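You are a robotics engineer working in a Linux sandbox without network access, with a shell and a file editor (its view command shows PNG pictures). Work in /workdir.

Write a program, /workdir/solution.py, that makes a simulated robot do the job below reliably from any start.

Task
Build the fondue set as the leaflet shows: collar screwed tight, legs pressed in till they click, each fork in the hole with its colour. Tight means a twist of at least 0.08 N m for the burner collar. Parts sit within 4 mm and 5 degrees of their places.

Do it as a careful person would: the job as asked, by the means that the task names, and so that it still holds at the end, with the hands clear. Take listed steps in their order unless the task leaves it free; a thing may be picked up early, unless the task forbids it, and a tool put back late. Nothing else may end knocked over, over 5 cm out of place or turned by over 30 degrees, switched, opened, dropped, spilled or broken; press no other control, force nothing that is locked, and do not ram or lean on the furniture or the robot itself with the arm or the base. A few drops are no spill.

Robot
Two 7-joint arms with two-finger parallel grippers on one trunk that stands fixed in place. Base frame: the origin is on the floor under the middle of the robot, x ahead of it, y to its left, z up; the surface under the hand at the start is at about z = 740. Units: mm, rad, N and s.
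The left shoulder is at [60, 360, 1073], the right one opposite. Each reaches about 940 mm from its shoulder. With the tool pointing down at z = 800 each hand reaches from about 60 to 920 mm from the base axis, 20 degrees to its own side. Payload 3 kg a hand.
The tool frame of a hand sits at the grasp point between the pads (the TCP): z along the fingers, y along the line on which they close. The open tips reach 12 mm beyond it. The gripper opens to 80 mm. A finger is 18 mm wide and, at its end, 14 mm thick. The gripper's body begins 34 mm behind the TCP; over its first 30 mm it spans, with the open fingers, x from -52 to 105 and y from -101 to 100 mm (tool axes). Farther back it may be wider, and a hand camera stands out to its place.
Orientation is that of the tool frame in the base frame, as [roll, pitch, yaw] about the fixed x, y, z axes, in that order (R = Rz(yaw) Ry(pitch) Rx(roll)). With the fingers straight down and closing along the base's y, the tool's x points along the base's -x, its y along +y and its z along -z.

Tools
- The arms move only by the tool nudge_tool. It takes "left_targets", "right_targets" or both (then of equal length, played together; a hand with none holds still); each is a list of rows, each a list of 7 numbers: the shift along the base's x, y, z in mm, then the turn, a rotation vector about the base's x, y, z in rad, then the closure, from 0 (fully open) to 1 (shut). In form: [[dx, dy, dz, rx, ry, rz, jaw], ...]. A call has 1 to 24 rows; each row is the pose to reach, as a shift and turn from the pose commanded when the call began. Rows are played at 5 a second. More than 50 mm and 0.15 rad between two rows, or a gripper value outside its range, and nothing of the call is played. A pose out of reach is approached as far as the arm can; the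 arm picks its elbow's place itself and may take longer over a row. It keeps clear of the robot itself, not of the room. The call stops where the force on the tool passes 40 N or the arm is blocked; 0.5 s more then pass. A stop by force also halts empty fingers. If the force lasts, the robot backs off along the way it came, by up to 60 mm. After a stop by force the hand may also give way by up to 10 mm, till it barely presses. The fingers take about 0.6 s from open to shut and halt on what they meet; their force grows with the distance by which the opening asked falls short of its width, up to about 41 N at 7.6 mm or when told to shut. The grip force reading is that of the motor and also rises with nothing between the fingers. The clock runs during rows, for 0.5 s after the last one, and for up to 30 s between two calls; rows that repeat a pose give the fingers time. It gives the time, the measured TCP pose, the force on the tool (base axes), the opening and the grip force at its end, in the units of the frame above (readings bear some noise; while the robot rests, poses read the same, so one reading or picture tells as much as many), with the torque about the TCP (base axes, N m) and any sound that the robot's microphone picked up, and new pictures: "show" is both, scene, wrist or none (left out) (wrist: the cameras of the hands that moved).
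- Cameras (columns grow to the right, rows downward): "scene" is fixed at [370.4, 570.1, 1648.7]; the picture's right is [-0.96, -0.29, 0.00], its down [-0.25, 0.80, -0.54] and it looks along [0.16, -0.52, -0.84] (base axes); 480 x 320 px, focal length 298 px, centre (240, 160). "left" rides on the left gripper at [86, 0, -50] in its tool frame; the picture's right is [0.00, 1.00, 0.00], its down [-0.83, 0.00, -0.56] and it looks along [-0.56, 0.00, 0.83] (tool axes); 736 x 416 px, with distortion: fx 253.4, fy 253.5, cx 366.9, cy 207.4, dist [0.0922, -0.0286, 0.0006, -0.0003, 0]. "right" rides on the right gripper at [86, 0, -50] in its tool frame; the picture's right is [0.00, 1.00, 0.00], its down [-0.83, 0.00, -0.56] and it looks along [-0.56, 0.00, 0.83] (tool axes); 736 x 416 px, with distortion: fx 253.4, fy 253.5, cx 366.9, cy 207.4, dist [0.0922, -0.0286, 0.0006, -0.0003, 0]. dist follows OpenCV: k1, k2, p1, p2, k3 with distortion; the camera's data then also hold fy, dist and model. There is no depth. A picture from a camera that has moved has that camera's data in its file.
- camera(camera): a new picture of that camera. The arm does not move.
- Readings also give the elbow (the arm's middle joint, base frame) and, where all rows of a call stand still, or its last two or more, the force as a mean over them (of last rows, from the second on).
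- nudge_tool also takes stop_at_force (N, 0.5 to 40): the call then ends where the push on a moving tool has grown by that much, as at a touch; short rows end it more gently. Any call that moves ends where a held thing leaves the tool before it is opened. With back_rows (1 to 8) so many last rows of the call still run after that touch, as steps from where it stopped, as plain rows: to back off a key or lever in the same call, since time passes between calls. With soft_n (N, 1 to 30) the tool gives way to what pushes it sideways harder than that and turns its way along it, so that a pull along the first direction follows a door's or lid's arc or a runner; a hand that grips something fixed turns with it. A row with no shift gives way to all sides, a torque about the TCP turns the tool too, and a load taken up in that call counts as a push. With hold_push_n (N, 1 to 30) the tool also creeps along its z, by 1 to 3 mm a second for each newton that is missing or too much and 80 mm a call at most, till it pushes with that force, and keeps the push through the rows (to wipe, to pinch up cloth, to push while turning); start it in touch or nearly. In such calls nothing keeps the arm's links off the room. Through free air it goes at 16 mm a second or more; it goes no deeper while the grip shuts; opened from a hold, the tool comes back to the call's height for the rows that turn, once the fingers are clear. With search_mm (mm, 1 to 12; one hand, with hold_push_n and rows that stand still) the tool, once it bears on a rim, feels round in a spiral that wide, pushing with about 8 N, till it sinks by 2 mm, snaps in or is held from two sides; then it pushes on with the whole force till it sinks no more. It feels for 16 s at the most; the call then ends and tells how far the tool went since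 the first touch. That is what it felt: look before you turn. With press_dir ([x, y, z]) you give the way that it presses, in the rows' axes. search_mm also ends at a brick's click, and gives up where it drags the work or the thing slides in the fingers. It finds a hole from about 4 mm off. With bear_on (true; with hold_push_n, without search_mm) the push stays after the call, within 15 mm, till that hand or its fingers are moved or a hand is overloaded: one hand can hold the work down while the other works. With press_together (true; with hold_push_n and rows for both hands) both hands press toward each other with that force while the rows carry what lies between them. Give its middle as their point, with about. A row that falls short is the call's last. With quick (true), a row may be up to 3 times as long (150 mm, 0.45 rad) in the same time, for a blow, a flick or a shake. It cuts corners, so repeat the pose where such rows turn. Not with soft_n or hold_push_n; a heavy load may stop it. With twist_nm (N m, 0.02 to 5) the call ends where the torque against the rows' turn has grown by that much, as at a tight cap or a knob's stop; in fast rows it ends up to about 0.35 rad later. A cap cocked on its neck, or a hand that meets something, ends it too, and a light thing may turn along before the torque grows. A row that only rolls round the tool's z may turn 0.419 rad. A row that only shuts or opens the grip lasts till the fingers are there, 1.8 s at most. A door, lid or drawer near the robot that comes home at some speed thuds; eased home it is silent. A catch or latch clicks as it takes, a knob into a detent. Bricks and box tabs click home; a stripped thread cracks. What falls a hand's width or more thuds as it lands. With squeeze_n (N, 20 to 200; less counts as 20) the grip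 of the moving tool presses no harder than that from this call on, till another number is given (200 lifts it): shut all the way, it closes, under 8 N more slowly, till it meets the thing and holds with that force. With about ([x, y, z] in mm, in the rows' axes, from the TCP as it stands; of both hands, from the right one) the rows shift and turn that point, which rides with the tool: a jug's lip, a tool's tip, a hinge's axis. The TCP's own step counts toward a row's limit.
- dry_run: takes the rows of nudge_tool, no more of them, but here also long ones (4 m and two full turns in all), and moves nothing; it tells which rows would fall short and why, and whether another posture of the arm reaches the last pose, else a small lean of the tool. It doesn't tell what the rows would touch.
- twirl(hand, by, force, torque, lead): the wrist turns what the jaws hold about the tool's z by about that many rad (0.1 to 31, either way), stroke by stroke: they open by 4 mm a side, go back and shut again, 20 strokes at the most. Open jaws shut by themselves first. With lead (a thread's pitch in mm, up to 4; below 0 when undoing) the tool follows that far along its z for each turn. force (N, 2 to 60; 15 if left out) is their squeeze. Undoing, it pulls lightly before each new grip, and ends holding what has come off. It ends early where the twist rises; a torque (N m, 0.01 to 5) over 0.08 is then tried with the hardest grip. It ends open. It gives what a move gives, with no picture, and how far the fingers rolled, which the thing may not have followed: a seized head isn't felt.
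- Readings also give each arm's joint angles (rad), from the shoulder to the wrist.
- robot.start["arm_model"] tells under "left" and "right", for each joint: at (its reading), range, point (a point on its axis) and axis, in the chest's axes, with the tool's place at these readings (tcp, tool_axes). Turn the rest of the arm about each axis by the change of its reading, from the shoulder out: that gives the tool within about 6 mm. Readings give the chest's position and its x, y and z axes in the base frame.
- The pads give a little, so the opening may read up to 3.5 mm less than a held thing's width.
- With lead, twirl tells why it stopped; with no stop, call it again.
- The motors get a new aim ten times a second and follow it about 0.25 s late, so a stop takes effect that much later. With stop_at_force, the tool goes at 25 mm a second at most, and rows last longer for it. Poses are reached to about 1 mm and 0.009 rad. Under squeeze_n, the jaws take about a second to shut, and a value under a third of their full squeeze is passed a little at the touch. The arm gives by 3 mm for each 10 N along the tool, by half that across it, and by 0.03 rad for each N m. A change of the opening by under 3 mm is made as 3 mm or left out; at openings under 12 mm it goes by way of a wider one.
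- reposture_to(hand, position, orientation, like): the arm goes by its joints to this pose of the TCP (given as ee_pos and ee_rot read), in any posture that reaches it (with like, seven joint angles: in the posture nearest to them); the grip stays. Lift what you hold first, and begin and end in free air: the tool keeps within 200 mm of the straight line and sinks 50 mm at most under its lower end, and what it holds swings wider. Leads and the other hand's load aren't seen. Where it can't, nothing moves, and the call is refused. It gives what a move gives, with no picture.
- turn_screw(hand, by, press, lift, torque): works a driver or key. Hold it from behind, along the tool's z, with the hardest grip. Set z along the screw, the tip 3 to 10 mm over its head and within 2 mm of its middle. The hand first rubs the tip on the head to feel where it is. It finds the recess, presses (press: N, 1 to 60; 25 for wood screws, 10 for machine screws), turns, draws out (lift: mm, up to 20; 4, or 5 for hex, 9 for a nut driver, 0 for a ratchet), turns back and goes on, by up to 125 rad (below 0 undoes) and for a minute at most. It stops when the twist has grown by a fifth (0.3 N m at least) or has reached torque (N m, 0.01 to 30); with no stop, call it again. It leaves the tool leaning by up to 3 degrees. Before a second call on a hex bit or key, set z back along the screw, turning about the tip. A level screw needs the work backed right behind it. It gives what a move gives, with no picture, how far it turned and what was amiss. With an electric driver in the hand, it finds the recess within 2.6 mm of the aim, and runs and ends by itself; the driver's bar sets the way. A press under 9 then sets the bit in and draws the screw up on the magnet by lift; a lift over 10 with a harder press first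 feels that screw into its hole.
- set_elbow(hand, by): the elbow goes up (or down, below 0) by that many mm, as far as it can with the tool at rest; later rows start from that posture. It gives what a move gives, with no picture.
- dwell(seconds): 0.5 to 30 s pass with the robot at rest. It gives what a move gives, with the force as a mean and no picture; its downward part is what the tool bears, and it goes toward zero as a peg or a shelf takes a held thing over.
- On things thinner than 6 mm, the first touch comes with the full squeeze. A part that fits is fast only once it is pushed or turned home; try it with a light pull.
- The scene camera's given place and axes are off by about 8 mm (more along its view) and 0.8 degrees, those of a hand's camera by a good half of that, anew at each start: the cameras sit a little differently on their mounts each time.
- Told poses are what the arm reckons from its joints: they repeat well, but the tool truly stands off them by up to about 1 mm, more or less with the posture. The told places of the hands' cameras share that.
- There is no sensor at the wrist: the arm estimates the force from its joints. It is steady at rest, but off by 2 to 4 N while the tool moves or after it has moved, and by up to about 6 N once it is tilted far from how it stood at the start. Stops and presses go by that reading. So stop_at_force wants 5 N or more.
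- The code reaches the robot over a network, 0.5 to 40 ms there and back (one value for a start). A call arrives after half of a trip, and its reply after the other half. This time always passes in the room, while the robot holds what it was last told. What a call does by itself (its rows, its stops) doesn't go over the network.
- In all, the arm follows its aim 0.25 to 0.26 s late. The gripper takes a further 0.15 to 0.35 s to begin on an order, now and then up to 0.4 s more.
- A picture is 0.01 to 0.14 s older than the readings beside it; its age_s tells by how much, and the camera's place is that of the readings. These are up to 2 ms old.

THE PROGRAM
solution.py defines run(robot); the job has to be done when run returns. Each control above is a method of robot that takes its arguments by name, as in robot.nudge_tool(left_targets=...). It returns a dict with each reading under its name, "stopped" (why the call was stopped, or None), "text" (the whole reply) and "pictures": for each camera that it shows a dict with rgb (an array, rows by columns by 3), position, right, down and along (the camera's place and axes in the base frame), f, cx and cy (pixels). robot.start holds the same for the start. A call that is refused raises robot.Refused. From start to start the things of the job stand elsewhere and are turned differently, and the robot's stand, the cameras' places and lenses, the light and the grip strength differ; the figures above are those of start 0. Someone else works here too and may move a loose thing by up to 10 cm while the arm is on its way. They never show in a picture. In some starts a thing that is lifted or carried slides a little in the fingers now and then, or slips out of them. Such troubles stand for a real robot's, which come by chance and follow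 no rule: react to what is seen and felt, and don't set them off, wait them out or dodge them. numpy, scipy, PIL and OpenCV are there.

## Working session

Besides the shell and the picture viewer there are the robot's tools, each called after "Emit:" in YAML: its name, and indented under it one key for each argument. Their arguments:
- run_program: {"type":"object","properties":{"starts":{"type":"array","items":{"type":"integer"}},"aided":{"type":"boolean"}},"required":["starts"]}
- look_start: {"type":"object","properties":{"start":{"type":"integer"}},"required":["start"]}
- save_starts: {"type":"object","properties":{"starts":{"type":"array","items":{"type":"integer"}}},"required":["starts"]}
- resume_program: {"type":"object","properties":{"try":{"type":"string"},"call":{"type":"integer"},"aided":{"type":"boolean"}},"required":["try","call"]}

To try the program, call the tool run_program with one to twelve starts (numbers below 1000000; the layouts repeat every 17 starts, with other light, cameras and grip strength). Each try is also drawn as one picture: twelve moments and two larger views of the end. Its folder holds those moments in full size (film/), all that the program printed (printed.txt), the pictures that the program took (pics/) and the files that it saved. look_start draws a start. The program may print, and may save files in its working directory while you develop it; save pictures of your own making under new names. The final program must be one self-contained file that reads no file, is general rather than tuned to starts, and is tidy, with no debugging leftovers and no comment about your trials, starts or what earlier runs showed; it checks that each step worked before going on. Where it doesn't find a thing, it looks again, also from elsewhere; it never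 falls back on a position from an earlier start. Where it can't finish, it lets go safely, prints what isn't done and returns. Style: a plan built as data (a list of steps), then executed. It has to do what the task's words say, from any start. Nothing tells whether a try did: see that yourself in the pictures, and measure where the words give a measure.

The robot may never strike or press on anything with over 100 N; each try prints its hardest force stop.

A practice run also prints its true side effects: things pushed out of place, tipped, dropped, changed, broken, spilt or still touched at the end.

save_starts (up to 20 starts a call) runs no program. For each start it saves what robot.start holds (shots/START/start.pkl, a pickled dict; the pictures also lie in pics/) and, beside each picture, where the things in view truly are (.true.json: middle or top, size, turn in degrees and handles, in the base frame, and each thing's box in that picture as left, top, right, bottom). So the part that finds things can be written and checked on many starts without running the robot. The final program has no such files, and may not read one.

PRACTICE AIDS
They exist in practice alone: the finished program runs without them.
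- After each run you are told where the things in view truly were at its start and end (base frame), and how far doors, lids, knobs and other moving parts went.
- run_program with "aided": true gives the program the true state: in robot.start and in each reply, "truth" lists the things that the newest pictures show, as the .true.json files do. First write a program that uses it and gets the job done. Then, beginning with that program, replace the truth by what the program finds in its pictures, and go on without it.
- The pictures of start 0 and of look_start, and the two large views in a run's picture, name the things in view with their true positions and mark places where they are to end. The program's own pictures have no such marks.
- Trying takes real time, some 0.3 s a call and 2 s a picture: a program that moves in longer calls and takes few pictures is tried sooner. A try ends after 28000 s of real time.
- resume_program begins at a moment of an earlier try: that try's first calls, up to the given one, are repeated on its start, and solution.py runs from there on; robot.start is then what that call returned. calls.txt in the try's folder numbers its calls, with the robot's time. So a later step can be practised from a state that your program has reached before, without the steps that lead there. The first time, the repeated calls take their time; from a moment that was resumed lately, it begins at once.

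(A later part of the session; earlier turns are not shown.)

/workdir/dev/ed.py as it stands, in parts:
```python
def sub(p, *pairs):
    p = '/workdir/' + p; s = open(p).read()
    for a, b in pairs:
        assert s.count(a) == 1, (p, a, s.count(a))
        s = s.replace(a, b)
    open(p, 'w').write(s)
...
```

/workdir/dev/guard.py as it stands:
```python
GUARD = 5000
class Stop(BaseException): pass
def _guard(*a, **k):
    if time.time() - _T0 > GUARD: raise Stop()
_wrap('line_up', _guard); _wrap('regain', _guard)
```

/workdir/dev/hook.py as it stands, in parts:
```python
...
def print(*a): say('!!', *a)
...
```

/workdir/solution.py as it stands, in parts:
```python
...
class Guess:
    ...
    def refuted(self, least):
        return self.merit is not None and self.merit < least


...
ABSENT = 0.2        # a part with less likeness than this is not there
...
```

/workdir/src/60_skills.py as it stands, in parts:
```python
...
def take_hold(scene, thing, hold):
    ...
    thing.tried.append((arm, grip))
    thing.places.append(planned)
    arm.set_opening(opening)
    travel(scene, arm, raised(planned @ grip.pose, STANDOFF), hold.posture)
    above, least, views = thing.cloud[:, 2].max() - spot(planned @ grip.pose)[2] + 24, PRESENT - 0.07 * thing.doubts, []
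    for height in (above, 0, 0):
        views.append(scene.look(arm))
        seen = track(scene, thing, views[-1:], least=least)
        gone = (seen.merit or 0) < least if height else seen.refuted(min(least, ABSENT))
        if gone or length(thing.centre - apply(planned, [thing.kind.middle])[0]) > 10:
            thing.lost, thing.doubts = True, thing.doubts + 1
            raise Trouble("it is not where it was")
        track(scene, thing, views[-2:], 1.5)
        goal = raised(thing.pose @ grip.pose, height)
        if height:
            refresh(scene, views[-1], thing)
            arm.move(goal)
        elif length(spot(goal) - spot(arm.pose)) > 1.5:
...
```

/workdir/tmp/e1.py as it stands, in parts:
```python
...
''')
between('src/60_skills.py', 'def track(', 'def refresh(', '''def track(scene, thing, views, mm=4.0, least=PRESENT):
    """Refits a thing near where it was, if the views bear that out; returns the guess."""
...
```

```bash
cd /workdir/dev; python3 - <<'E'
from ed import *
sub('src/60_skills.py', ("        gone = (seen.merit or 0) < least if height else seen.refuted(min(least, ABSENT))\n",
 "        gone = (seen.merit or 0) < least if height and not thing.toppled else seen.refuted(min(least, ABSENT))\n"))
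E
cd ..; dev/build.sh; python3 - <<'E'
import ast, re, collections
s = open('/workdir/solution.py').read(); t = ast.parse(s)
names = collections.Counter(re.findall(r'[A-Za-z_]\w*', s))
for n in ast.walk(t):
    if isinstance(n, (ast.FunctionDef, ast.ClassDef)) and names[n.name] < 2 and not n.name.startswith('__'): print('unused', n.name)
    if isinstance(n, ast.Name) and isinstance(n.ctx, ast.Store) and names[n.id] < 2: print('unused var', n.id, n.lineno)
    if isinstance(n, ast.alias) and names[n.asname or n.name] < 2: print('unused import', n.name)
print(max(map(len, s.split('\n'))), sum(len(l) > 140 for l in s.split('\n')))
E
cp -r src tmp/src_048; dev/build.sh dev/hook.py dev/guard.py
```

```text
2320 solution.py
149 8
2423 solution.py
```

Emit:
run_program:
  starts: [200,201,202,203,204,205,206,207,208,209,210,211]

```text
start 200: the program ran to its end; ended at 1669 s after 924 calls; force stops 0; side effects: none; picture: runs/048_start200/film.png
truly, at the start (base frame, mm): fondue board middle [671.0, -86.0, 761.0], turned -87.0 degrees; burner bowl middle [554.0, -329.0, 753.0], turned 86.0 degrees; fuel cup middle [496.0, -458.0, 756.0], turned -108.0 degrees; snuffer middle [458.0, -283.0, 753.0], turned 27.0 degrees; pot ring middle [658.0, -540.0, 748.0], turned -166.0 degrees; cheese pot middle [890.0, -494.0, 778.0], turned 9.0 degrees; fork rail middle [875.0, 285.0, 762.0], turned 131.0 degrees; red dipping fork middle [538.0, 267.0, 760.0], turned -85.0 degrees; yellow dipping fork middle [528.0, 369.0, 760.0], turned -85.0 degrees; green dipping fork middle [545.0, 200.0, 760.0], turned -85.0 degrees; blue dipping fork middle [532.0, 335.0, 760.0], turned -85.0 degrees; white dipping fork middle [541.0, 233.0, 760.0], turned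 -85.0 degrees; purple dipping fork middle [535.0, 301.0, 760.0], turned -85.0 degrees; pickle bowl middle [880.0, 56.0, 761.0], turned 176.0 degrees; pickle bowl middle [852.0, -49.0, 761.0], turned -17.0 degrees; pickle bowl middle [856.0, -164.0, 761.0], turned 43.0 degrees
truly, at the end (base frame, mm): fondue board middle [671.0, -86.0, 761.0], turned -87.0 degrees; burner bowl middle [642.0, -87.0, 767.0], turned -89.0 degrees; snuffer middle [672.0, -85.0, 807.0], turned 29.0 degrees; pot ring middle [671.0, -85.0, 860.0], turned -87.0 degrees; cheese pot middle [709.0, -98.0, 898.0], turned 72.0 degrees; fork rail middle [663.0, 60.0, 788.0], turned -87.0 degrees; red dipping fork middle [595.0, 59.0, 873.0], turned 113.0 degrees; yellow dipping fork middle [622.0, 61.0, 874.0], turned 112.0 degrees; green dipping fork middle [645.0, 62.0, 873.0], turned 113.0 degrees; blue dipping fork middle [671.0, 64.0, 873.0], turned 115.0 degrees; white dipping fork middle [699.0, 65.0, 873.0], turned 116.0 degrees; purple dipping fork middle [724.0, 67.0, 873.0], turned 115.0 degrees; pickle bowl middle [610.0, -224.0, 775.0], turned 58.0 degrees; pickle bowl middle [677.0, -221.0, 775.0], turned -44.0 degrees; pickle bowl middle [743.0, -217.0, 775.0], turned 17.0 degrees; burner collar middle [672.0, -86.0, 787.0], turned 121.0 degrees

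start 201: the program ran to its end; ended at 1928 s after 1026 calls; force stops 0; side effects: none; picture: runs/048_start201/film.png
truly, at the start (base frame, mm): fondue board middle [632.0, -62.0, 761.0], turned -92.0 degrees; burner bowl middle [439.0, -342.0, 753.0], turned 34.0 degrees; fuel cup middle [447.0, -226.0, 756.0], turned 147.0 degrees; snuffer middle [450.0, -45.0, 753.0], turned 64.0 degrees; pot ring middle [471.0, -517.0, 748.0], turned 164.0 degrees; cheese pot middle [667.0, -441.0, 778.0], turned -172.0 degrees; fork rail middle [533.0, 486.0, 762.0], turned 103.0 degrees; red dipping fork middle [553.0, 287.0, 760.0], turned -107.0 degrees; yellow dipping fork middle [581.0, 385.0, 760.0], turned -107.0 degrees; green dipping fork middle [534.0, 221.0, 760.0], turned -107.0 degrees; blue dipping fork middle [572.0, 352.0, 760.0], turned -107.0 degrees; white dipping fork middle [543.0, 254.0, 760.0], turned -107.0 degrees; purple dipping fork middle [562.0, 319.0, 760.0], turned -107.0 degrees; pickle bowl middle [797.0, 81.0, 761.0], turned 16.0 degrees; pickle bowl middle [780.0, 230.0, 761.0], turned 127.0 degrees; pickle bowl middle [810.0, -58.0, 761.0], turned -155.0 degrees
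truly, at the end (base frame, mm): fondue board middle [632.0, -62.0, 761.0], turned -92.0 degrees; burner bowl middle [602.0, -61.0, 767.0], turned -93.0 degrees; snuffer middle [631.0, -62.0, 807.0], turned 46.0 degrees; pot ring middle [633.0, -62.0, 860.0], turned -92.0 degrees; cheese pot middle [670.0, -77.0, 898.0], turned 68.0 degrees; fork rail middle [637.0, 84.0, 788.0], turned -92.0 degrees; red dipping fork middle [569.0, 90.0, 873.0], turned -25.0 degrees; yellow dipping fork middle [595.0, 89.0, 873.0], turned 105.0 degrees; green dipping fork middle [621.0, 87.0, 873.0], turned 107.0 degrees; blue dipping fork middle [646.0, 87.0, 873.0], turned 106.0 degrees; white dipping fork middle [671.0, 88.0, 873.0], turned 110.0 degrees; purple dipping fork middle [697.0, 86.0, 873.0], turned 110.0 degrees; pickle bowl middle [693.0, -199.0, 775.0], turned -47.0 degrees; pickle bowl middle [561.0, -194.0, 775.0], turned -146.0 degrees; pickle bowl middle [627.0, -197.0, 775.0], turned -172.0 degrees; burner collar middle [631.0, -63.0, 787.0], turned 146.0 degrees

start 202: the program ran to its end; ended at 1736 s after 914 calls; force stops 0; side effects: none; picture: runs/048_start202/film.png
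truly, at the start (base frame, mm): fondue board middle [661.0, -134.0, 761.0], turned -89.0 degrees; burner bowl middle [606.0, -390.0, 753.0], turned -65.0 degrees; fuel cup middle [455.0, -383.0, 756.0], turned -31.0 degrees; snuffer middle [502.0, -138.0, 753.0], turned -112.0 degrees; pot ring middle [625.0, -583.0, 748.0], turned 89.0 degrees; cheese pot middle [852.0, -504.0, 778.0], turned -73.0 degrees; fork rail middle [816.0, 255.0, 762.0], turned 115.0 degrees; red dipping fork middle [546.0, 225.0, 760.0], turned -89.0 degrees; yellow dipping fork middle [543.0, 327.0, 760.0], turned -89.0 degrees; green dipping fork middle [548.0, 157.0, 760.0], turned -89.0 degrees; blue dipping fork middle [544.0, 293.0, 760.0], turned -89.0 degrees; white dipping fork middle [547.0, 191.0, 760.0], turned -89.0 degrees; purple dipping fork middle [545.0, 259.0, 760.0], turned -89.0 degrees; pickle bowl middle [844.0, 62.0, 761.0], turned -157.0 degrees; pickle bowl middle [826.0, -109.0, 761.0], turned -88.0 degrees; pickle bowl middle [850.0, -190.0, 761.0], turned 75.0 degrees
truly, at the end (base frame, mm): fondue board middle [661.0, -134.0, 761.0], turned -89.0 degrees; burner bowl middle [632.0, -135.0, 767.0], turned -88.0 degrees; snuffer middle [660.0, -133.0, 807.0], turned -128.0 degrees; pot ring middle [661.0, -133.0, 860.0], turned 91.0 degrees; cheese pot middle [699.0, -146.0, 898.0], turned 71.0 degrees; fork rail middle [657.0, 12.0, 788.0], turned -89.0 degrees; red dipping fork middle [589.0, 14.0, 874.0], turned 114.0 degrees; yellow dipping fork middle [615.0, 14.0, 873.0], turned 114.0 degrees; green dipping fork middle [641.0, 14.0, 873.0], turned 114.0 degrees; blue dipping fork middle [666.0, 15.0, 873.0], turned 114.0 degrees; white dipping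 fork middle [690.0, 18.0, 873.0], turned 113.0 degrees; purple dipping fork middle [718.0, 17.0, 873.0], turned 114.0 degrees; pickle bowl middle [598.0, -270.0, 775.0], turned 111.0 degrees; pickle bowl middle [730.0, -267.0, 775.0], turned -79.0 degrees; pickle bowl middle [663.0, -268.0, 775.0], turned 105.0 degrees; burner collar middle [661.0, -134.0, 787.0], turned 93.0 degrees

start 203: the program ran to its end; ended at 1498 s after 825 calls; force stops 0; side effects: none; picture: runs/048_start203/film.png
truly, at the start (base frame, mm): fondue board middle [641.0, -102.0, 761.0], turned -90.0 degrees; burner bowl middle [517.0, -335.0, 753.0], turned -92.0 degrees; fuel cup middle [660.0, -485.0, 756.0], turned 76.0 degrees; snuffer middle [490.0, -220.0, 753.0], turned 19.0 degrees; pot ring middle [508.0, -474.0, 748.0], turned 86.0 degrees; cheese pot middle [905.0, -448.0, 778.0], turned 61.0 degrees; fork rail middle [831.0, 306.0, 762.0], turned -164.0 degrees; red dipping fork middle [586.0, 254.0, 760.0], turned -97.0 degrees; yellow dipping fork middle [599.0, 355.0, 760.0], turned -97.0 degrees; green dipping fork middle [578.0, 186.0, 760.0], turned -97.0 degrees; blue dipping fork middle [595.0, 321.0, 760.0], turned -97.0 degrees; white dipping fork middle [582.0, 220.0, 760.0], turned -97.0 degrees; purple dipping fork middle [591.0, 287.0, 760.0], turned -97.0 degrees; pickle bowl middle [817.0, -48.0, 761.0], turned -65.0 degrees; pickle bowl middle [832.0, 116.0, 761.0], turned -69.0 degrees; pickle bowl middle [844.0, -262.0, 761.0], turned -51.0 degrees
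truly, at the end (base frame, mm): fondue board middle [641.0, -102.0, 761.0], turned -90.0 degrees; burner bowl middle [611.0, -103.0, 767.0], turned -90.0 degrees; snuffer middle [641.0, -103.0, 807.0], turned 35.0 degrees; pot ring middle [642.0, -101.0, 860.0], turned 180.0 degrees; cheese pot middle [678.0, -115.0, 898.0], turned 69.0 degrees; fork rail middle [641.0, 43.0, 788.0], turned -90.0 degrees; red dipping fork middle [572.0, 47.0, 873.0], turned 111.0 degrees; yellow dipping fork middle [599.0, 47.0, 873.0], turned 110.0 degrees; green dipping fork middle [625.0, 47.0, 873.0], turned 109.0 degrees; blue dipping fork middle [650.0, 47.0, 873.0], turned 113.0 degrees; white dipping fork middle [676.0, 48.0, 873.0], turned 112.0 degrees; purple dipping fork middle [703.0, 47.0, 873.0], turned 112.0 degrees; pickle bowl middle [641.0, -238.0, 775.0], turned -77.0 degrees; pickle bowl middle [574.0, -237.0, 775.0], turned -69.0 degrees; pickle bowl middle [707.0, -236.0, 775.0], turned 25.0 degrees; burner collar middle [640.0, -103.0, 787.0], turned 91.0 degrees

start 204: the program ran to its end; ended at 1632 s after 903 calls; force stops 0; side effects: none; picture: runs/048_start204/film.png
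truly, at the start (base frame, mm): fondue board middle [667.0, -30.0, 761.0], turned -89.0 degrees; burner bowl middle [495.0, -261.0, 753.0], turned -99.0 degrees; fuel cup middle [461.0, -187.0, 756.0], turned -175.0 degrees; snuffer middle [471.0, -9.0, 753.0], turned -75.0 degrees; pot ring middle [518.0, -458.0, 748.0], turned -22.0 degrees; cheese pot middle [766.0, -388.0, 778.0], turned 90.0 degrees; fork rail middle [745.0, 340.0, 762.0], turned -177.0 degrees; red dipping fork middle [531.0, 318.0, 760.0], turned -95.0 degrees; yellow dipping fork middle [540.0, 420.0, 760.0], turned -95.0 degrees; green dipping fork middle [526.0, 250.0, 760.0], turned -95.0 degrees; blue dipping fork middle [537.0, 386.0, 760.0], turned -95.0 degrees; white dipping fork middle [529.0, 284.0, 760.0], turned -95.0 degrees; purple dipping fork middle [534.0, 352.0, 760.0], turned -95.0 degrees; pickle bowl middle [826.0, 214.0, 761.0], turned -136.0 degrees; pickle bowl middle [846.0, 87.0, 761.0], turned 131.0 degrees; pickle bowl middle [839.0, -168.0, 761.0], turned -43.0 degrees
truly, at the end (base frame, mm): fondue board middle [667.0, -30.0, 761.0], turned -89.0 degrees; burner bowl middle [638.0, -32.0, 767.0], turned -88.0 degrees; snuffer middle [667.0, -31.0, 807.0], turned -118.0 degrees; pot ring middle [666.0, -30.0, 860.0], turned 1.0 degrees; cheese pot middle [704.0, -44.0, 898.0], turned 71.0 degrees; fork rail middle [663.0, 115.0, 788.0], turned -89.0 degrees; red dipping fork middle [594.0, 117.0, 873.0], turned 110.0 degrees; yellow dipping fork middle [622.0, 117.0, 874.0], turned 110.0 degrees; green dipping fork middle [647.0, 118.0, 873.0], turned 110.0 degrees; blue dipping fork middle [670.0, 119.0, 873.0], turned 114.0 degrees; white dipping fork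 middle [698.0, 120.0, 873.0], turned 114.0 degrees; purple dipping fork middle [724.0, 120.0, 873.0], turned 114.0 degrees; pickle bowl middle [605.0, -168.0, 775.0], turned -44.0 degrees; pickle bowl middle [671.0, -165.0, 775.0], turned 148.0 degrees; pickle bowl middle [736.0, -164.0, 775.0], turned 65.0 degrees; burner collar middle [667.0, -31.0, 787.0], turned -118.0 degrees

start 205: the program ran to its end; ended at 1510 s after 830 calls; force stops 0; side effects: none; picture: runs/048_start205/film.png
truly, at the start (base frame, mm): fondue board middle [560.0, 9.0, 761.0], turned -90.0 degrees; burner bowl middle [411.0, -242.0, 753.0], turned -80.0 degrees; fuel cup middle [361.0, -126.0, 756.0], turned -82.0 degrees; snuffer middle [373.0, 26.0, 753.0], turned -90.0 degrees; pot ring middle [412.0, -409.0, 748.0], turned -53.0 degrees; cheese pot middle [668.0, -433.0, 778.0], turned -36.0 degrees; fork rail middle [821.0, 232.0, 762.0], turned 84.0 degrees; red dipping fork middle [577.0, 340.0, 760.0], turned -98.0 degrees; yellow dipping fork middle [590.0, 441.0, 760.0], turned -98.0 degrees; green dipping fork middle [568.0, 273.0, 760.0], turned -98.0 degrees; blue dipping fork middle [586.0, 407.0, 760.0], turned -98.0 degrees; white dipping fork middle [572.0, 306.0, 760.0], turned -98.0 degrees; purple dipping fork middle [581.0, 374.0, 760.0], turned -98.0 degrees; pickle bowl middle [748.0, 79.0, 761.0], turned -125.0 degrees; pickle bowl middle [705.0, -245.0, 761.0], turned -5.0 degrees; pickle bowl middle [738.0, -23.0, 761.0], turned -87.0 degrees
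truly, at the end (base frame, mm): fondue board middle [560.0, 9.0, 761.0], turned -90.0 degrees; burner bowl middle [530.0, 9.0, 767.0], turned -91.0 degrees; snuffer middle [559.0, 8.0, 807.0], turned -75.0 degrees; pot ring middle [561.0, 9.0, 860.0], turned -90.0 degrees; cheese pot middle [600.0, -4.0, 898.0], turned 70.0 degrees; fork rail middle [560.0, 155.0, 788.0], turned -90.0 degrees; red dipping fork middle [492.0, 159.0, 873.0], turned 110.0 degrees; yellow dipping fork middle [518.0, 158.0, 873.0], turned 109.0 degrees; green dipping fork middle [544.0, 158.0, 873.0], turned 110.0 degrees; blue dipping fork middle [569.0, 158.0, 873.0], turned 112.0 degrees; white dipping fork middle [594.0, 159.0, 873.0], turned 112.0 degrees; purple dipping fork middle [621.0, 159.0, 873.0], turned 112.0 degrees; pickle bowl middle [495.0, -125.0, 775.0], turned -20.0 degrees; pickle bowl middle [626.0, -125.0, 775.0], turned 26.0 degrees; pickle bowl middle [559.0, -126.0, 775.0], turned -59.0 degrees; burner collar middle [560.0, 8.0, 787.0], turned -93.0 degrees

start 206: the program ran to its end; ended at 1520 s after 851 calls; force stops 0; side effects: none; picture: runs/048_start206/film.png
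truly, at the start (base frame, mm): fondue board middle [661.0, 8.0, 761.0], turned -90.0 degrees; burner bowl middle [548.0, -281.0, 753.0], turned -157.0 degrees; fuel cup middle [499.0, -167.0, 756.0], turned -59.0 degrees; snuffer middle [495.0, 20.0, 753.0], turned -3.0 degrees; pot ring middle [593.0, -466.0, 748.0], turned -11.0 degrees; cheese pot middle [836.0, -392.0, 778.0], turned -13.0 degrees; fork rail middle [929.0, 359.0, 762.0], turned 62.0 degrees; red dipping fork middle [640.0, 364.0, 760.0], turned -106.0 degrees; yellow dipping fork middle [669.0, 462.0, 760.0], turned -106.0 degrees; green dipping fork middle [621.0, 298.0, 760.0], turned -106.0 degrees; blue dipping fork middle [659.0, 429.0, 760.0], turned -106.0 degrees; white dipping fork middle [631.0, 331.0, 760.0], turned -106.0 degrees; purple dipping fork middle [650.0, 396.0, 760.0], turned -106.0 degrees; pickle bowl middle [834.0, 131.0, 761.0], turned -152.0 degrees; pickle bowl middle [833.0, 21.0, 761.0], turned -35.0 degrees; pickle bowl middle [842.0, -182.0, 761.0], turned -7.0 degrees
truly, at the end (base frame, mm): fondue board middle [661.0, 8.0, 761.0], turned -90.0 degrees; burner bowl middle [632.0, 7.0, 767.0], turned -89.0 degrees; snuffer middle [662.0, 8.0, 807.0], turned -19.0 degrees; pot ring middle [661.0, 9.0, 860.0], turned -1.0 degrees; cheese pot middle [697.0, -5.0, 898.0], turned 70.0 degrees; fork rail middle [661.0, 154.0, 788.0], turned -90.0 degrees; red dipping fork middle [594.0, 157.0, 874.0], turned 107.0 degrees; yellow dipping fork middle [619.0, 158.0, 873.0], turned 107.0 degrees; green dipping fork middle [645.0, 157.0, 874.0], turned 107.0 degrees; blue dipping fork middle [669.0, 161.0, 873.0], turned 110.0 degrees; white dipping fork middle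 [696.0, 159.0, 873.0], turned 112.0 degrees; purple dipping fork middle [723.0, 157.0, 873.0], turned 108.0 degrees; pickle bowl middle [596.0, -127.0, 775.0], turned -61.0 degrees; pickle bowl middle [662.0, -126.0, 775.0], turned -50.0 degrees; pickle bowl middle [727.0, -127.0, 775.0], turned 83.0 degrees; burner collar middle [662.0, 8.0, 787.0], turned 91.0 degrees

start 207: the program ran to its end; ended at 914 s after 468 calls; force stops 0; side effects: none; picture: runs/048_start207/film.png
truly, at the start (base frame, mm): fondue board middle [663.0, -200.0, 761.0], turned -90.0 degrees; burner bowl middle [531.0, -456.0, 753.0], turned -78.0 degrees; fuel cup middle [487.0, -364.0, 756.0], turned -55.0 degrees; snuffer middle [748.0, -416.0, 753.0], turned -142.0 degrees; pot ring middle [541.0, -660.0, 748.0], turned 57.0 degrees; cheese pot middle [793.0, -640.0, 778.0], turned 86.0 degrees; fork rail middle [873.0, 186.0, 762.0], turned -47.0 degrees; red dipping fork middle [643.0, 142.0, 760.0], turned -86.0 degrees; yellow dipping fork middle [635.0, 244.0, 760.0], turned -86.0 degrees; green dipping fork middle [649.0, 75.0, 760.0], turned -86.0 degrees; blue dipping fork middle [637.0, 210.0, 760.0], turned -86.0 degrees; white dipping fork middle [646.0, 109.0, 760.0], turned -86.0 degrees; purple dipping fork middle [640.0, 176.0, 760.0], turned -86.0 degrees; pickle bowl middle [802.0, 38.0, 761.0], turned 82.0 degrees; pickle bowl middle [827.0, -101.0, 761.0], turned 13.0 degrees; pickle bowl middle [862.0, -233.0, 761.0], turned 179.0 degrees
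truly, at the end (base frame, mm):

start 208: the program ran to its end; ended at 1850 s after 981 calls; force stops 0; side effects: none; picture: runs/048_start208/film.png
truly, at the start (base frame, mm): fondue board middle [656.0, -109.0, 761.0], turned -90.0 degrees; burner bowl middle [507.0, -364.0, 753.0], turned -79.0 degrees; fuel cup middle [481.0, -256.0, 756.0], turned -70.0 degrees; snuffer middle [484.0, -105.0, 753.0], turned -103.0 degrees; pot ring middle [530.0, -523.0, 748.0], turned -100.0 degrees; cheese pot middle [751.0, -486.0, 778.0], turned -154.0 degrees; fork rail middle [848.0, 82.0, 762.0], turned 177.0 degrees; red dipping fork middle [564.0, 272.0, 760.0], turned -66.0 degrees; yellow dipping fork middle [521.0, 365.0, 760.0], turned -66.0 degrees; green dipping fork middle [592.0, 211.0, 760.0], turned -66.0 degrees; blue dipping fork middle [535.0, 334.0, 760.0], turned -66.0 degrees; white dipping fork middle [578.0, 242.0, 760.0], turned -66.0 degrees; purple dipping fork middle [550.0, 303.0, 760.0], turned -66.0 degrees; pickle bowl middle [829.0, 242.0, 761.0], turned 94.0 degrees; pickle bowl middle [831.0, -124.0, 761.0], turned -128.0 degrees; pickle bowl middle [826.0, -241.0, 761.0], turned 39.0 degrees
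truly, at the end (base frame, mm): fondue board middle [656.0, -109.0, 761.0], turned -90.0 degrees; burner bowl middle [626.0, -109.0, 767.0], turned -90.0 degrees; snuffer middle [655.0, -108.0, 807.0], turned -104.0 degrees; pot ring middle [656.0, -109.0, 860.0], turned 0.0 degrees; cheese pot middle [692.0, -123.0, 898.0], turned 70.0 degrees; fork rail middle [656.0, 37.0, 788.0], turned -90.0 degrees; red dipping fork middle [589.0, 40.0, 874.0], turned 113.0 degrees; yellow dipping fork middle [614.0, 40.0, 873.0], turned 112.0 degrees; green dipping fork middle [639.0, 40.0, 873.0], turned 112.0 degrees; blue dipping fork middle [665.0, 41.0, 873.0], turned 112.0 degrees; white dipping fork middle [690.0, 41.0, 873.0], turned 112.0 degrees; purple dipping fork middle [717.0, 40.0, 873.0], turned 112.0 degrees; pickle bowl middle [590.0, -245.0, 775.0], turned 78.0 degrees; pickle bowl middle [656.0, -244.0, 775.0], turned -120.0 degrees; pickle bowl middle [722.0, -244.0, 775.0], turned 134.0 degrees; burner collar middle [655.0, -109.0, 787.0], turned 90.0 degrees

start 209: the program ran to its end; ended at 1557 s after 858 calls; force stops 0; side effects: none; picture: runs/048_start209/film.png
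truly, at the start (base frame, mm): fondue board middle [651.0, 9.0, 761.0], turned -92.0 degrees; burner bowl middle [648.0, -238.0, 753.0], turned -107.0 degrees; fuel cup middle [462.0, -169.0, 756.0], turned -83.0 degrees; snuffer middle [433.0, 100.0, 753.0], turned 148.0 degrees; pot ring middle [593.0, -445.0, 748.0], turned -108.0 degrees; cheese pot middle [865.0, -364.0, 778.0], turned -110.0 degrees; fork rail middle [835.0, 236.0, 762.0], turned 91.0 degrees; red dipping fork middle [612.0, 358.0, 760.0], turned -87.0 degrees; yellow dipping fork middle [607.0, 460.0, 760.0], turned -87.0 degrees; green dipping fork middle [616.0, 290.0, 760.0], turned -87.0 degrees; blue dipping fork middle [609.0, 426.0, 760.0], turned -87.0 degrees; white dipping fork middle [614.0, 324.0, 760.0], turned -87.0 degrees; purple dipping fork middle [610.0, 392.0, 760.0], turned -87.0 degrees; pickle bowl middle [827.0, 364.0, 761.0], turned 103.0 degrees; pickle bowl middle [830.0, 121.0, 761.0], turned 107.0 degrees; pickle bowl middle [838.0, -44.0, 761.0], turned -147.0 degrees
truly, at the end (base frame, mm): fondue board middle [651.0, 9.0, 761.0], turned -92.0 degrees; burner bowl middle [623.0, 11.0, 767.0], turned -92.0 degrees; snuffer middle [653.0, 10.0, 807.0], turned 101.0 degrees; pot ring middle [651.0, 9.0, 860.0], turned -92.0 degrees; cheese pot middle [688.0, -6.0, 898.0], turned 69.0 degrees; fork rail middle [655.0, 155.0, 788.0], turned -92.0 degrees; red dipping fork middle [587.0, 161.0, 873.0], turned 108.0 degrees; yellow dipping fork middle [614.0, 160.0, 873.0], turned 108.0 degrees; green dipping fork middle [640.0, 159.0, 873.0], turned 108.0 degrees; blue dipping fork middle [664.0, 160.0, 873.0], turned 107.0 degrees; white dipping fork middle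 [690.0, 159.0, 873.0], turned 111.0 degrees; purple dipping fork middle [716.0, 157.0, 873.0], turned 111.0 degrees; pickle bowl middle [581.0, -124.0, 775.0], turned 177.0 degrees; pickle bowl middle [714.0, -128.0, 775.0], turned 89.0 degrees; pickle bowl middle [648.0, -125.0, 775.0], turned -119.0 degrees; burner collar middle [652.0, 10.0, 787.0], turned -32.0 degrees

start 210: the program ran to its end; ended at 1838 s after 976 calls; force stops 0; side effects: w leg block on the floor; picture: runs/048_start210/film.png
truly, at the start (base frame, mm): fondue board middle [663.0, -64.0, 761.0], turned -87.0 degrees; burner bowl middle [574.0, -306.0, 753.0], turned -76.0 degrees; fuel cup middle [469.0, -330.0, 756.0], turned -115.0 degrees; snuffer middle [472.0, -62.0, 753.0], turned 93.0 degrees; pot ring middle [500.0, -497.0, 748.0], turned 41.0 degrees; cheese pot middle [810.0, -462.0, 778.0], turned -148.0 degrees; fork rail middle [855.0, 255.0, 762.0], turned -78.0 degrees; red dipping fork middle [598.0, 222.0, 760.0], turned -86.0 degrees; yellow dipping fork middle [591.0, 324.0, 760.0], turned -86.0 degrees; green dipping fork middle [603.0, 154.0, 760.0], turned -86.0 degrees; blue dipping fork middle [594.0, 290.0, 760.0], turned -86.0 degrees; white dipping fork middle [601.0, 188.0, 760.0], turned -86.0 degrees; purple dipping fork middle [596.0, 256.0, 760.0], turned -86.0 degrees; pickle bowl middle [858.0, -6.0, 761.0], turned -55.0 degrees; pickle bowl middle [842.0, 123.0, 761.0], turned -64.0 degrees; pickle bowl middle [831.0, -246.0, 761.0], turned -75.0 degrees
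truly, at the end (base frame, mm): fondue board middle [663.0, -64.0, 761.0], turned -87.0 degrees; burner bowl middle [633.0, -65.0, 767.0], turned -89.0 degrees; snuffer middle [662.0, -64.0, 807.0], turned 67.0 degrees; pot ring middle [663.0, -63.0, 860.0], turned 94.0 degrees; cheese pot middle [700.0, -74.0, 898.0], turned 74.0 degrees; fork rail middle [654.0, 82.0, 788.0], turned -87.0 degrees; red dipping fork middle [586.0, 81.0, 873.0], turned 112.0 degrees; yellow dipping fork middle [612.0, 82.0, 874.0], turned 112.0 degrees; green dipping fork middle [638.0, 84.0, 873.0], turned 111.0 degrees; blue dipping fork middle [663.0, 85.0, 873.0], turned 111.0 degrees; white dipping fork middle [688.0, 87.0, 873.0], turned 116.0 degrees; purple dipping fork middle [714.0, 90.0, 873.0], turned 116.0 degrees; pickle bowl middle [672.0, -198.0, 775.0], turned -113.0 degrees; pickle bowl middle [606.0, -203.0, 775.0], turned 0.0 degrees; pickle bowl middle [737.0, -194.0, 775.0], turned 18.0 degrees; burner collar middle [663.0, -65.0, 787.0], turned -58.0 degrees

start 211: the program ran to its end; ended at 1580 s after 855 calls; force stops 0; side effects: none; picture: runs/048_start211/film.png
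truly, at the start (base frame, mm): fondue board middle [667.0, 7.0, 761.0], turned -92.0 degrees; burner bowl middle [539.0, -302.0, 753.0], turned 12.0 degrees; fuel cup middle [516.0, -198.0, 756.0], turned -176.0 degrees; snuffer middle [498.0, 71.0, 753.0], turned -73.0 degrees; pot ring middle [564.0, -471.0, 748.0], turned 165.0 degrees; cheese pot middle [830.0, -344.0, 778.0], turned -63.0 degrees; fork rail middle [818.0, 351.0, 762.0], turned -177.0 degrees; red dipping fork middle [643.0, 386.0, 760.0], turned -91.0 degrees; yellow dipping fork middle [645.0, 488.0, 760.0], turned -91.0 degrees; green dipping fork middle [642.0, 318.0, 760.0], turned -91.0 degrees; blue dipping fork middle [645.0, 454.0, 760.0], turned -91.0 degrees; white dipping fork middle [643.0, 352.0, 760.0], turned -91.0 degrees; purple dipping fork middle [644.0, 420.0, 760.0], turned -91.0 degrees; pickle bowl middle [834.0, 142.0, 761.0], turned 124.0 degrees; pickle bowl middle [838.0, 11.0, 761.0], turned 19.0 degrees; pickle bowl middle [846.0, -157.0, 761.0], turned 36.0 degrees
truly, at the end (base frame, mm): fondue board middle [667.0, 7.0, 761.0], turned -92.0 degrees; burner bowl middle [637.0, 9.0, 767.0], turned -92.0 degrees; snuffer middle [665.0, 7.0, 807.0], turned -90.0 degrees; pot ring middle [667.0, 8.0, 860.0], turned 178.0 degrees; cheese pot middle [703.0, -7.0, 898.0], turned 68.0 degrees; fork rail middle [670.0, 153.0, 788.0], turned -92.0 degrees; red dipping fork middle [602.0, 158.0, 873.0], turned 108.0 degrees; yellow dipping fork middle [629.0, 157.0, 874.0], turned 107.0 degrees; green dipping fork middle [654.0, 156.0, 874.0], turned 107.0 degrees; blue dipping fork middle [676.0, 160.0, 873.0], turned 111.0 degrees; white dipping fork middle [705.0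, 157.0, 873.0], turned 111.0 degrees; purple dipping fork middle [731.0, 156.0, 873.0], turned 111.0 degrees; pickle bowl middle [597.0, -127.0, 775.0], turned -119.0 degrees; pickle bowl middle [663.0, -126.0, 775.0], turned 2.0 degrees; pickle bowl middle [729.0, -129.0, 775.0], turned 108.0 degrees; burner collar middle [666.0, 7.0, 787.0], turned 178.0 degrees
```

```bash
cd /workdir; for r in runs/048*; do echo "== $r $(grep -c 'snap\|click' $r/log.txt) $(tail -1 $r/log.txt)"; grep '!!\|found again\|rescue\|Error\|GRIP\|File' $r/log.txt | cut -c1-170; done
```

```text
== runs/048_start200 4 [924] END rss=334 t=1669 real=2355
[205]   GRIP changed [ 2.14 -0.04 -1.23] [  0.   -13.74   0.06] op 54.2
[401]   GRIP changed [ 1.74  0.58 -2.03] [-2.73 -0.62 -1.27] op 3.4
[432] !! Mishap with the cheese pot: it does not sit right.
[453]   GRIP changed [-1.94 -0.3  -0.76] [2.52 0.42 0.08] op 3.4
[477]   GRIP changed [-0.34 -0.54 -2.17] [5.26 0.81 0.57] op 3.4
[499]   GRIP changed [ 1.52  0.12 -1.17] [ 0.01 -8.8   0.42] op 53.1
[518]   GRIP changed [-0.37 -0.36 -1.83] [4.98 0.78 0.62] op 5.0
[921] !! The fondue set is built.
== runs/048_start201 4 [1026] END rss=324 t=1928 real=2601
[124] !! Mishap with the burner collar: it is not where it was.
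[136]   found again burner collar [ 467.9 -187.2  752.7] lean 0 board [-158. -132.  -14.] None
[159]   GRIP changed [-0.43  0.04  0.17] [-0.11 -0.06 -4.4 ] op 57.5
[422]   GRIP changed [-1.42  0.06  0.43] [2.57 0.65 0.64] op 3.4
[447]   GRIP changed [-1.09 -0.37 -1.28] [4.81 0.17 1.96] op 5.2
[467]   GRIP changed [-1.1 -0.4 -1.8] [4.88 0.17 2.02] op 5.0
[628] !! Mishap with the white fork: it slipped out of the fingers.
[640]   found again white fork [771.1 315.  745.8] lean 90 board [124. 383. -20.] None
[650] !! Mishap with the white fork: it slipped out of the fingers.
[664]   found again white fork [771.5 316.1 745.6] lean 90 board [124. 384. -20.] None
[904] !! Mishap with the red fork: it slipped out of the fingers.
[921]   found again red fork [592.4 204.7 757. ] lean 96 board [-51. 265.  -8.] None
[921]   rescue red fork
[958]   found again red fork [733.9 242.7 745.8] lean 90 board [ 89. 309. -19.] None
[1023] !! The fondue set is built.
== runs/048_start202 4 [914] END rss=324 t=1736 real=2463
[128] !! Mishap with the burner collar: it slipped out of the fingers.
[141]   found again burner collar [ 472.7 -218.3  752.3] lean 0 board [-189.  -81.  -14.] None
[206] !! Mishap with the pickle bowl: it is not where it was.
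[223]   found again pickle bowl [ 840.9 -185.2  760.8] lean 0 board [179. -55.  -5.] None
[237]   GRIP changed [-0.7   0.79 -1.85] [-4.59  0.78 -1.46] op 4.9
[286] !! Mishap with the fork rail: it slipped out of the fingers.
[303]   found again fork rail [773.7 236.4 762.3] lean 0 board [120. 368.  -3.] None
[483]   GRIP changed [-0.37  0.97 -1.51] [-4.72  0.9  -1.31] op 3.5
[505]   GRIP changed [-1.73 -0.23 -1.09] [ 4.78 -0.24  3.08] op 5.2
[911] !! The fondue set is built.
== runs/048_start203 4 [825] END rss=327 t=1498 real=2123
[293] !! Mishap with the pot ring: it is not where it was.
[304]   found again pot ring [ 540.3 -379.6  748.8] lean 0 board [-101. -278.  -16.] None
[351]   GRIP changed [ 2.66  0.34 -1.12] [-2.33  0.61 -1.02] op 3.5
[377]   GRIP changed [-0.79 -0.14 -0.35] [4.27 0.44 1.49] op 4.2
[399]   GRIP changed [-0.8  -0.38 -1.47] [4.24 1.33 1.46] op 5.2
[404]   GRIP changed [ 0.31 -0.16 -1.82] [ 2.04 -1.35 -1.03] op 5.2
[430]   GRIP changed [ 0.73 -0.98 -3.68] [ 4.73 -0.16 -1.62] op 4.5
[822] !! The fondue set is built.
== runs/048_start204 4 [903] END rss=331 t=1632 real=2323
[442]   GRIP changed [-0.87 -0.39 -1.97] [4.96 0.24 1.53] op 5.3
[444]   GRIP changed [ 1.22 -0.66 -2.27] [ 0.51 -0.95 -2.61] op 5.3
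[464]   GRIP changed [-0.61 -0.76 -1.02] [5.18 0.76 1.12] op 5.0
[900] !! The fondue set is built.
== runs/048_start205 4 [830] END rss=375 t=1510 real=2160
[388]   GRIP changed [-0.1   1.05 -3.08] [-4.3  -0.79 -0.08] op 5.4
[410]   GRIP changed [-1.37 -0.34 -1.94] [ 5.09 -0.22  2.42] op 5.1
[598]   GRIP changed [-0.76 -0.24  0.48] [0.02 2.66 0.04] op 10.5
[827] !! The fondue set is built.
== runs/048_start206 4 [851] END rss=338 t=1520 real=2157
[243]   GRIP changed [ 0.56  0.04 16.64] [ 0.12 -0.65  0.07] op 11.8
[248]   GRIP changed [-0.25 -0.02 20.83] [ 0.03 -0.12  0.  ] op 11.8
[250]   GRIP changed [ 0.21 -0.13 -0.3 ] [ 0.05 -6.11  0.05] op 11.8
[252]   GRIP changed [-0.17  0.04  4.62] [0.02 3.47 0.07] op 11.8
[254]   GRIP changed [ 0.41  0.01 -3.05] [ 0.14 -3.87  0.53] op 11.8
[265]   GRIP changed [ 1.77  0.31 -0.09] [-0.08  2.77 -0.  ] op 11.8
[268]   GRIP changed [ -1.1   -0.16 -22.16] [-0.18  3.59 -0.35] op 11.8
[271]   GRIP changed [-0.65 -0.05 19.28] [0.04 0.21 0.03] op 11.8
[274]   GRIP changed [ -0.12  -0.04 -18.85] [-0.05  0.18 -0.  ] op 11.8
[284] !! Mishap with the stand leg: it needs a better grip.
[402]   GRIP changed [-1.57  0.72 -0.39] [2.59 0.37 0.06] op 3.4
[452]   GRIP changed [-1.59  0.88 -2.29] [-4.57  0.32 -2.95] op 4.7
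[619]   GRIP changed [0.18 0.18 0.8 ] [-0.05  3.87  0.03] op 10.5
[849] !! The fondue set is built.
== runs/048_start207 4 [468] END rss=396 t=914 real=1351
[112] !! Mishap with the fuel cup: it slipped out of the fingers.
[123]   found again fuel cup [ 514.7 -309.5  757.5] lean 0 board [-148. -111.   -9.] None
[179]   GRIP changed [-0.38  0.11  3.1 ] [-0.03  2.4   0.14] op 16.0
[365]   GRIP changed [-0.17  0.8  -0.11] [-2.29  0.84  0.43] op 3.5
[390]   GRIP changed [-0.72 -0.26 -1.63] [4.85 0.51 1.37] op 5.1
[410]   GRIP changed [-0.74 -0.33 -2.07] [5.22 0.14 1.36] op 3.5
[436] !! Mishap with the pickle bowl: it slipped out of the fingers.
[463]   found again pickle bowl [841.  -48.9 763.1] lean 178 board [178. 150.  -4.] None
[463]   rescue pickle bowl
[463] !! Mishap with the pickle bowl: no hand can take it.
[463]   rescue pickle bowl
[463] !! Mishap with the pickle bowl: no hand can take it.
[463] !! Stopped, because no hand can take it. Not done: set the pickle bowls into the board; set the fork rail on its pins; stand each fork in the hole of its colour; lo
== runs/048_start208 4 [981] END rss=331 t=1850 real=2654
[121] !! Mishap with the burner collar: it is not where it was.
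[134]   found again burner collar [ 460.1 -240.3  752.6] lean 0 board [-195. -132.  -13.] None
[186] !! Mishap with the pickle bowl: it slipped out of the fingers.
[197]   found again pickle bowl [ 830.4 -124.3  761.1] lean 0 board [175. -15.  -4.] None
[211]   GRIP changed [-0.87  0.94  0.1 ] [-4.45  0.18 -1.65] op 4.9
[380] !! Mishap with the pot ring: it slipped out of the fingers.
[394]   found again pot ring [ 527.1 -522.9  748.6] lean 0 board [-125. -415.  -18.] None
[444]   GRIP changed [-1.43  0.79 -0.68] [-2.81  0.59  0.28] op 3.4
[474]   GRIP changed [-0.84 -0.02 -0.71] [4.4  1.16 1.63] op 3.4
[476]   GRIP changed [ 0.8  -0.22 -2.26] [ 2.36 -0.47 -1.63] op 3.4
[496]   GRIP changed [-0.32 -0.47 -2.92] [5.19 0.67 0.6 ] op 5.2
[529]   GRIP changed [-0.14 -0.48 -2.09] [5.28 0.27 0.25] op 5.2
[561] !! Mishap with the fork rail: it slipped out of the fingers.
[582]   found again fork rail [745.3 132.8 762.6] lean 0 board [ 90. 241.  -3.] None
[978] !! The fondue set is built.
== runs/048_start209 4 [858] END rss=440 t=1557 real=2197
[429]   GRIP changed [-0.55 -0.57 -1.78] [5.54 0.3  1.28] op 5.2
[856] !! The fondue set is built.
== runs/048_start210 4 [976] END rss=337 t=1838 real=2601
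[86] !! Mishap with the burner bowl: it slipped out of the fingers.
[97]   found again burner bowl [ 577.  -306.3  753.2] lean 0 board [-100. -237.  -12.] None
[127] !! Mishap with the fuel cup: it is not where it was.
[139]   found again fuel cup [ 523.1 -389.3  758.3] lean 4 board [-159. -317.   -9.] None
[149]   GRIP changed [0.71 0.05 0.47] [ 0.04 -3.48 -0.54] op 42.9
[320]   GRIP changed [ 0.06  0.01 15.34] [ 0.09 -0.72  0.08] op 11.9
[322] !! Mishap with the stand leg: it slipped out of the fingers.
[341]   found again stand leg [633.4  92.5 771.9] lean 90 board [-21. 158.   6.] None
[358] !! Mishap with the stand leg: it lies the other way round.
[398] !! Mishap with the stand leg: it needs a better grip.
[452] !! Mishap with the pot ring: it slipped out of the fingers.
[465]   found again pot ring [ 500.2 -496.6  748.7] lean 0 board [-188. -423.  -18.] None
[514]   GRIP changed [ 0.56  0.23 -0.73] [-3.08 -0.59  0.66] op 3.4
[543]   GRIP changed [-1.63 -0.56 -1.44] [5.23 0.24 2.82] op 3.7
[564]   GRIP changed [-1.4   0.52 -1.94] [-4.47 -0.06 -2.77] op 4.8
[973] !! The fondue set is built.
== runs/048_start211 4 [855] END rss=343 t=1580 real=2261
[377]   GRIP changed [ 0.87  0.46 -0.81] [-2.59 -0.29  0.57] op 3.4
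[425]   GRIP changed [-0.78  0.19 -1.15] [-3.88  0.13 -1.51] op 3.8
[431]   GRIP changed [ 0.89  0.78 -1.95] [-1.91  0.1   1.33] op 3.8
[452] !! Mishap with the pickle bowl: it is not where it was.
[468]   found again pickle bowl [821.   88.1 761.7] lean 0 board [149.  85.  -4.] None
[852] !! The fondue set is built.
```

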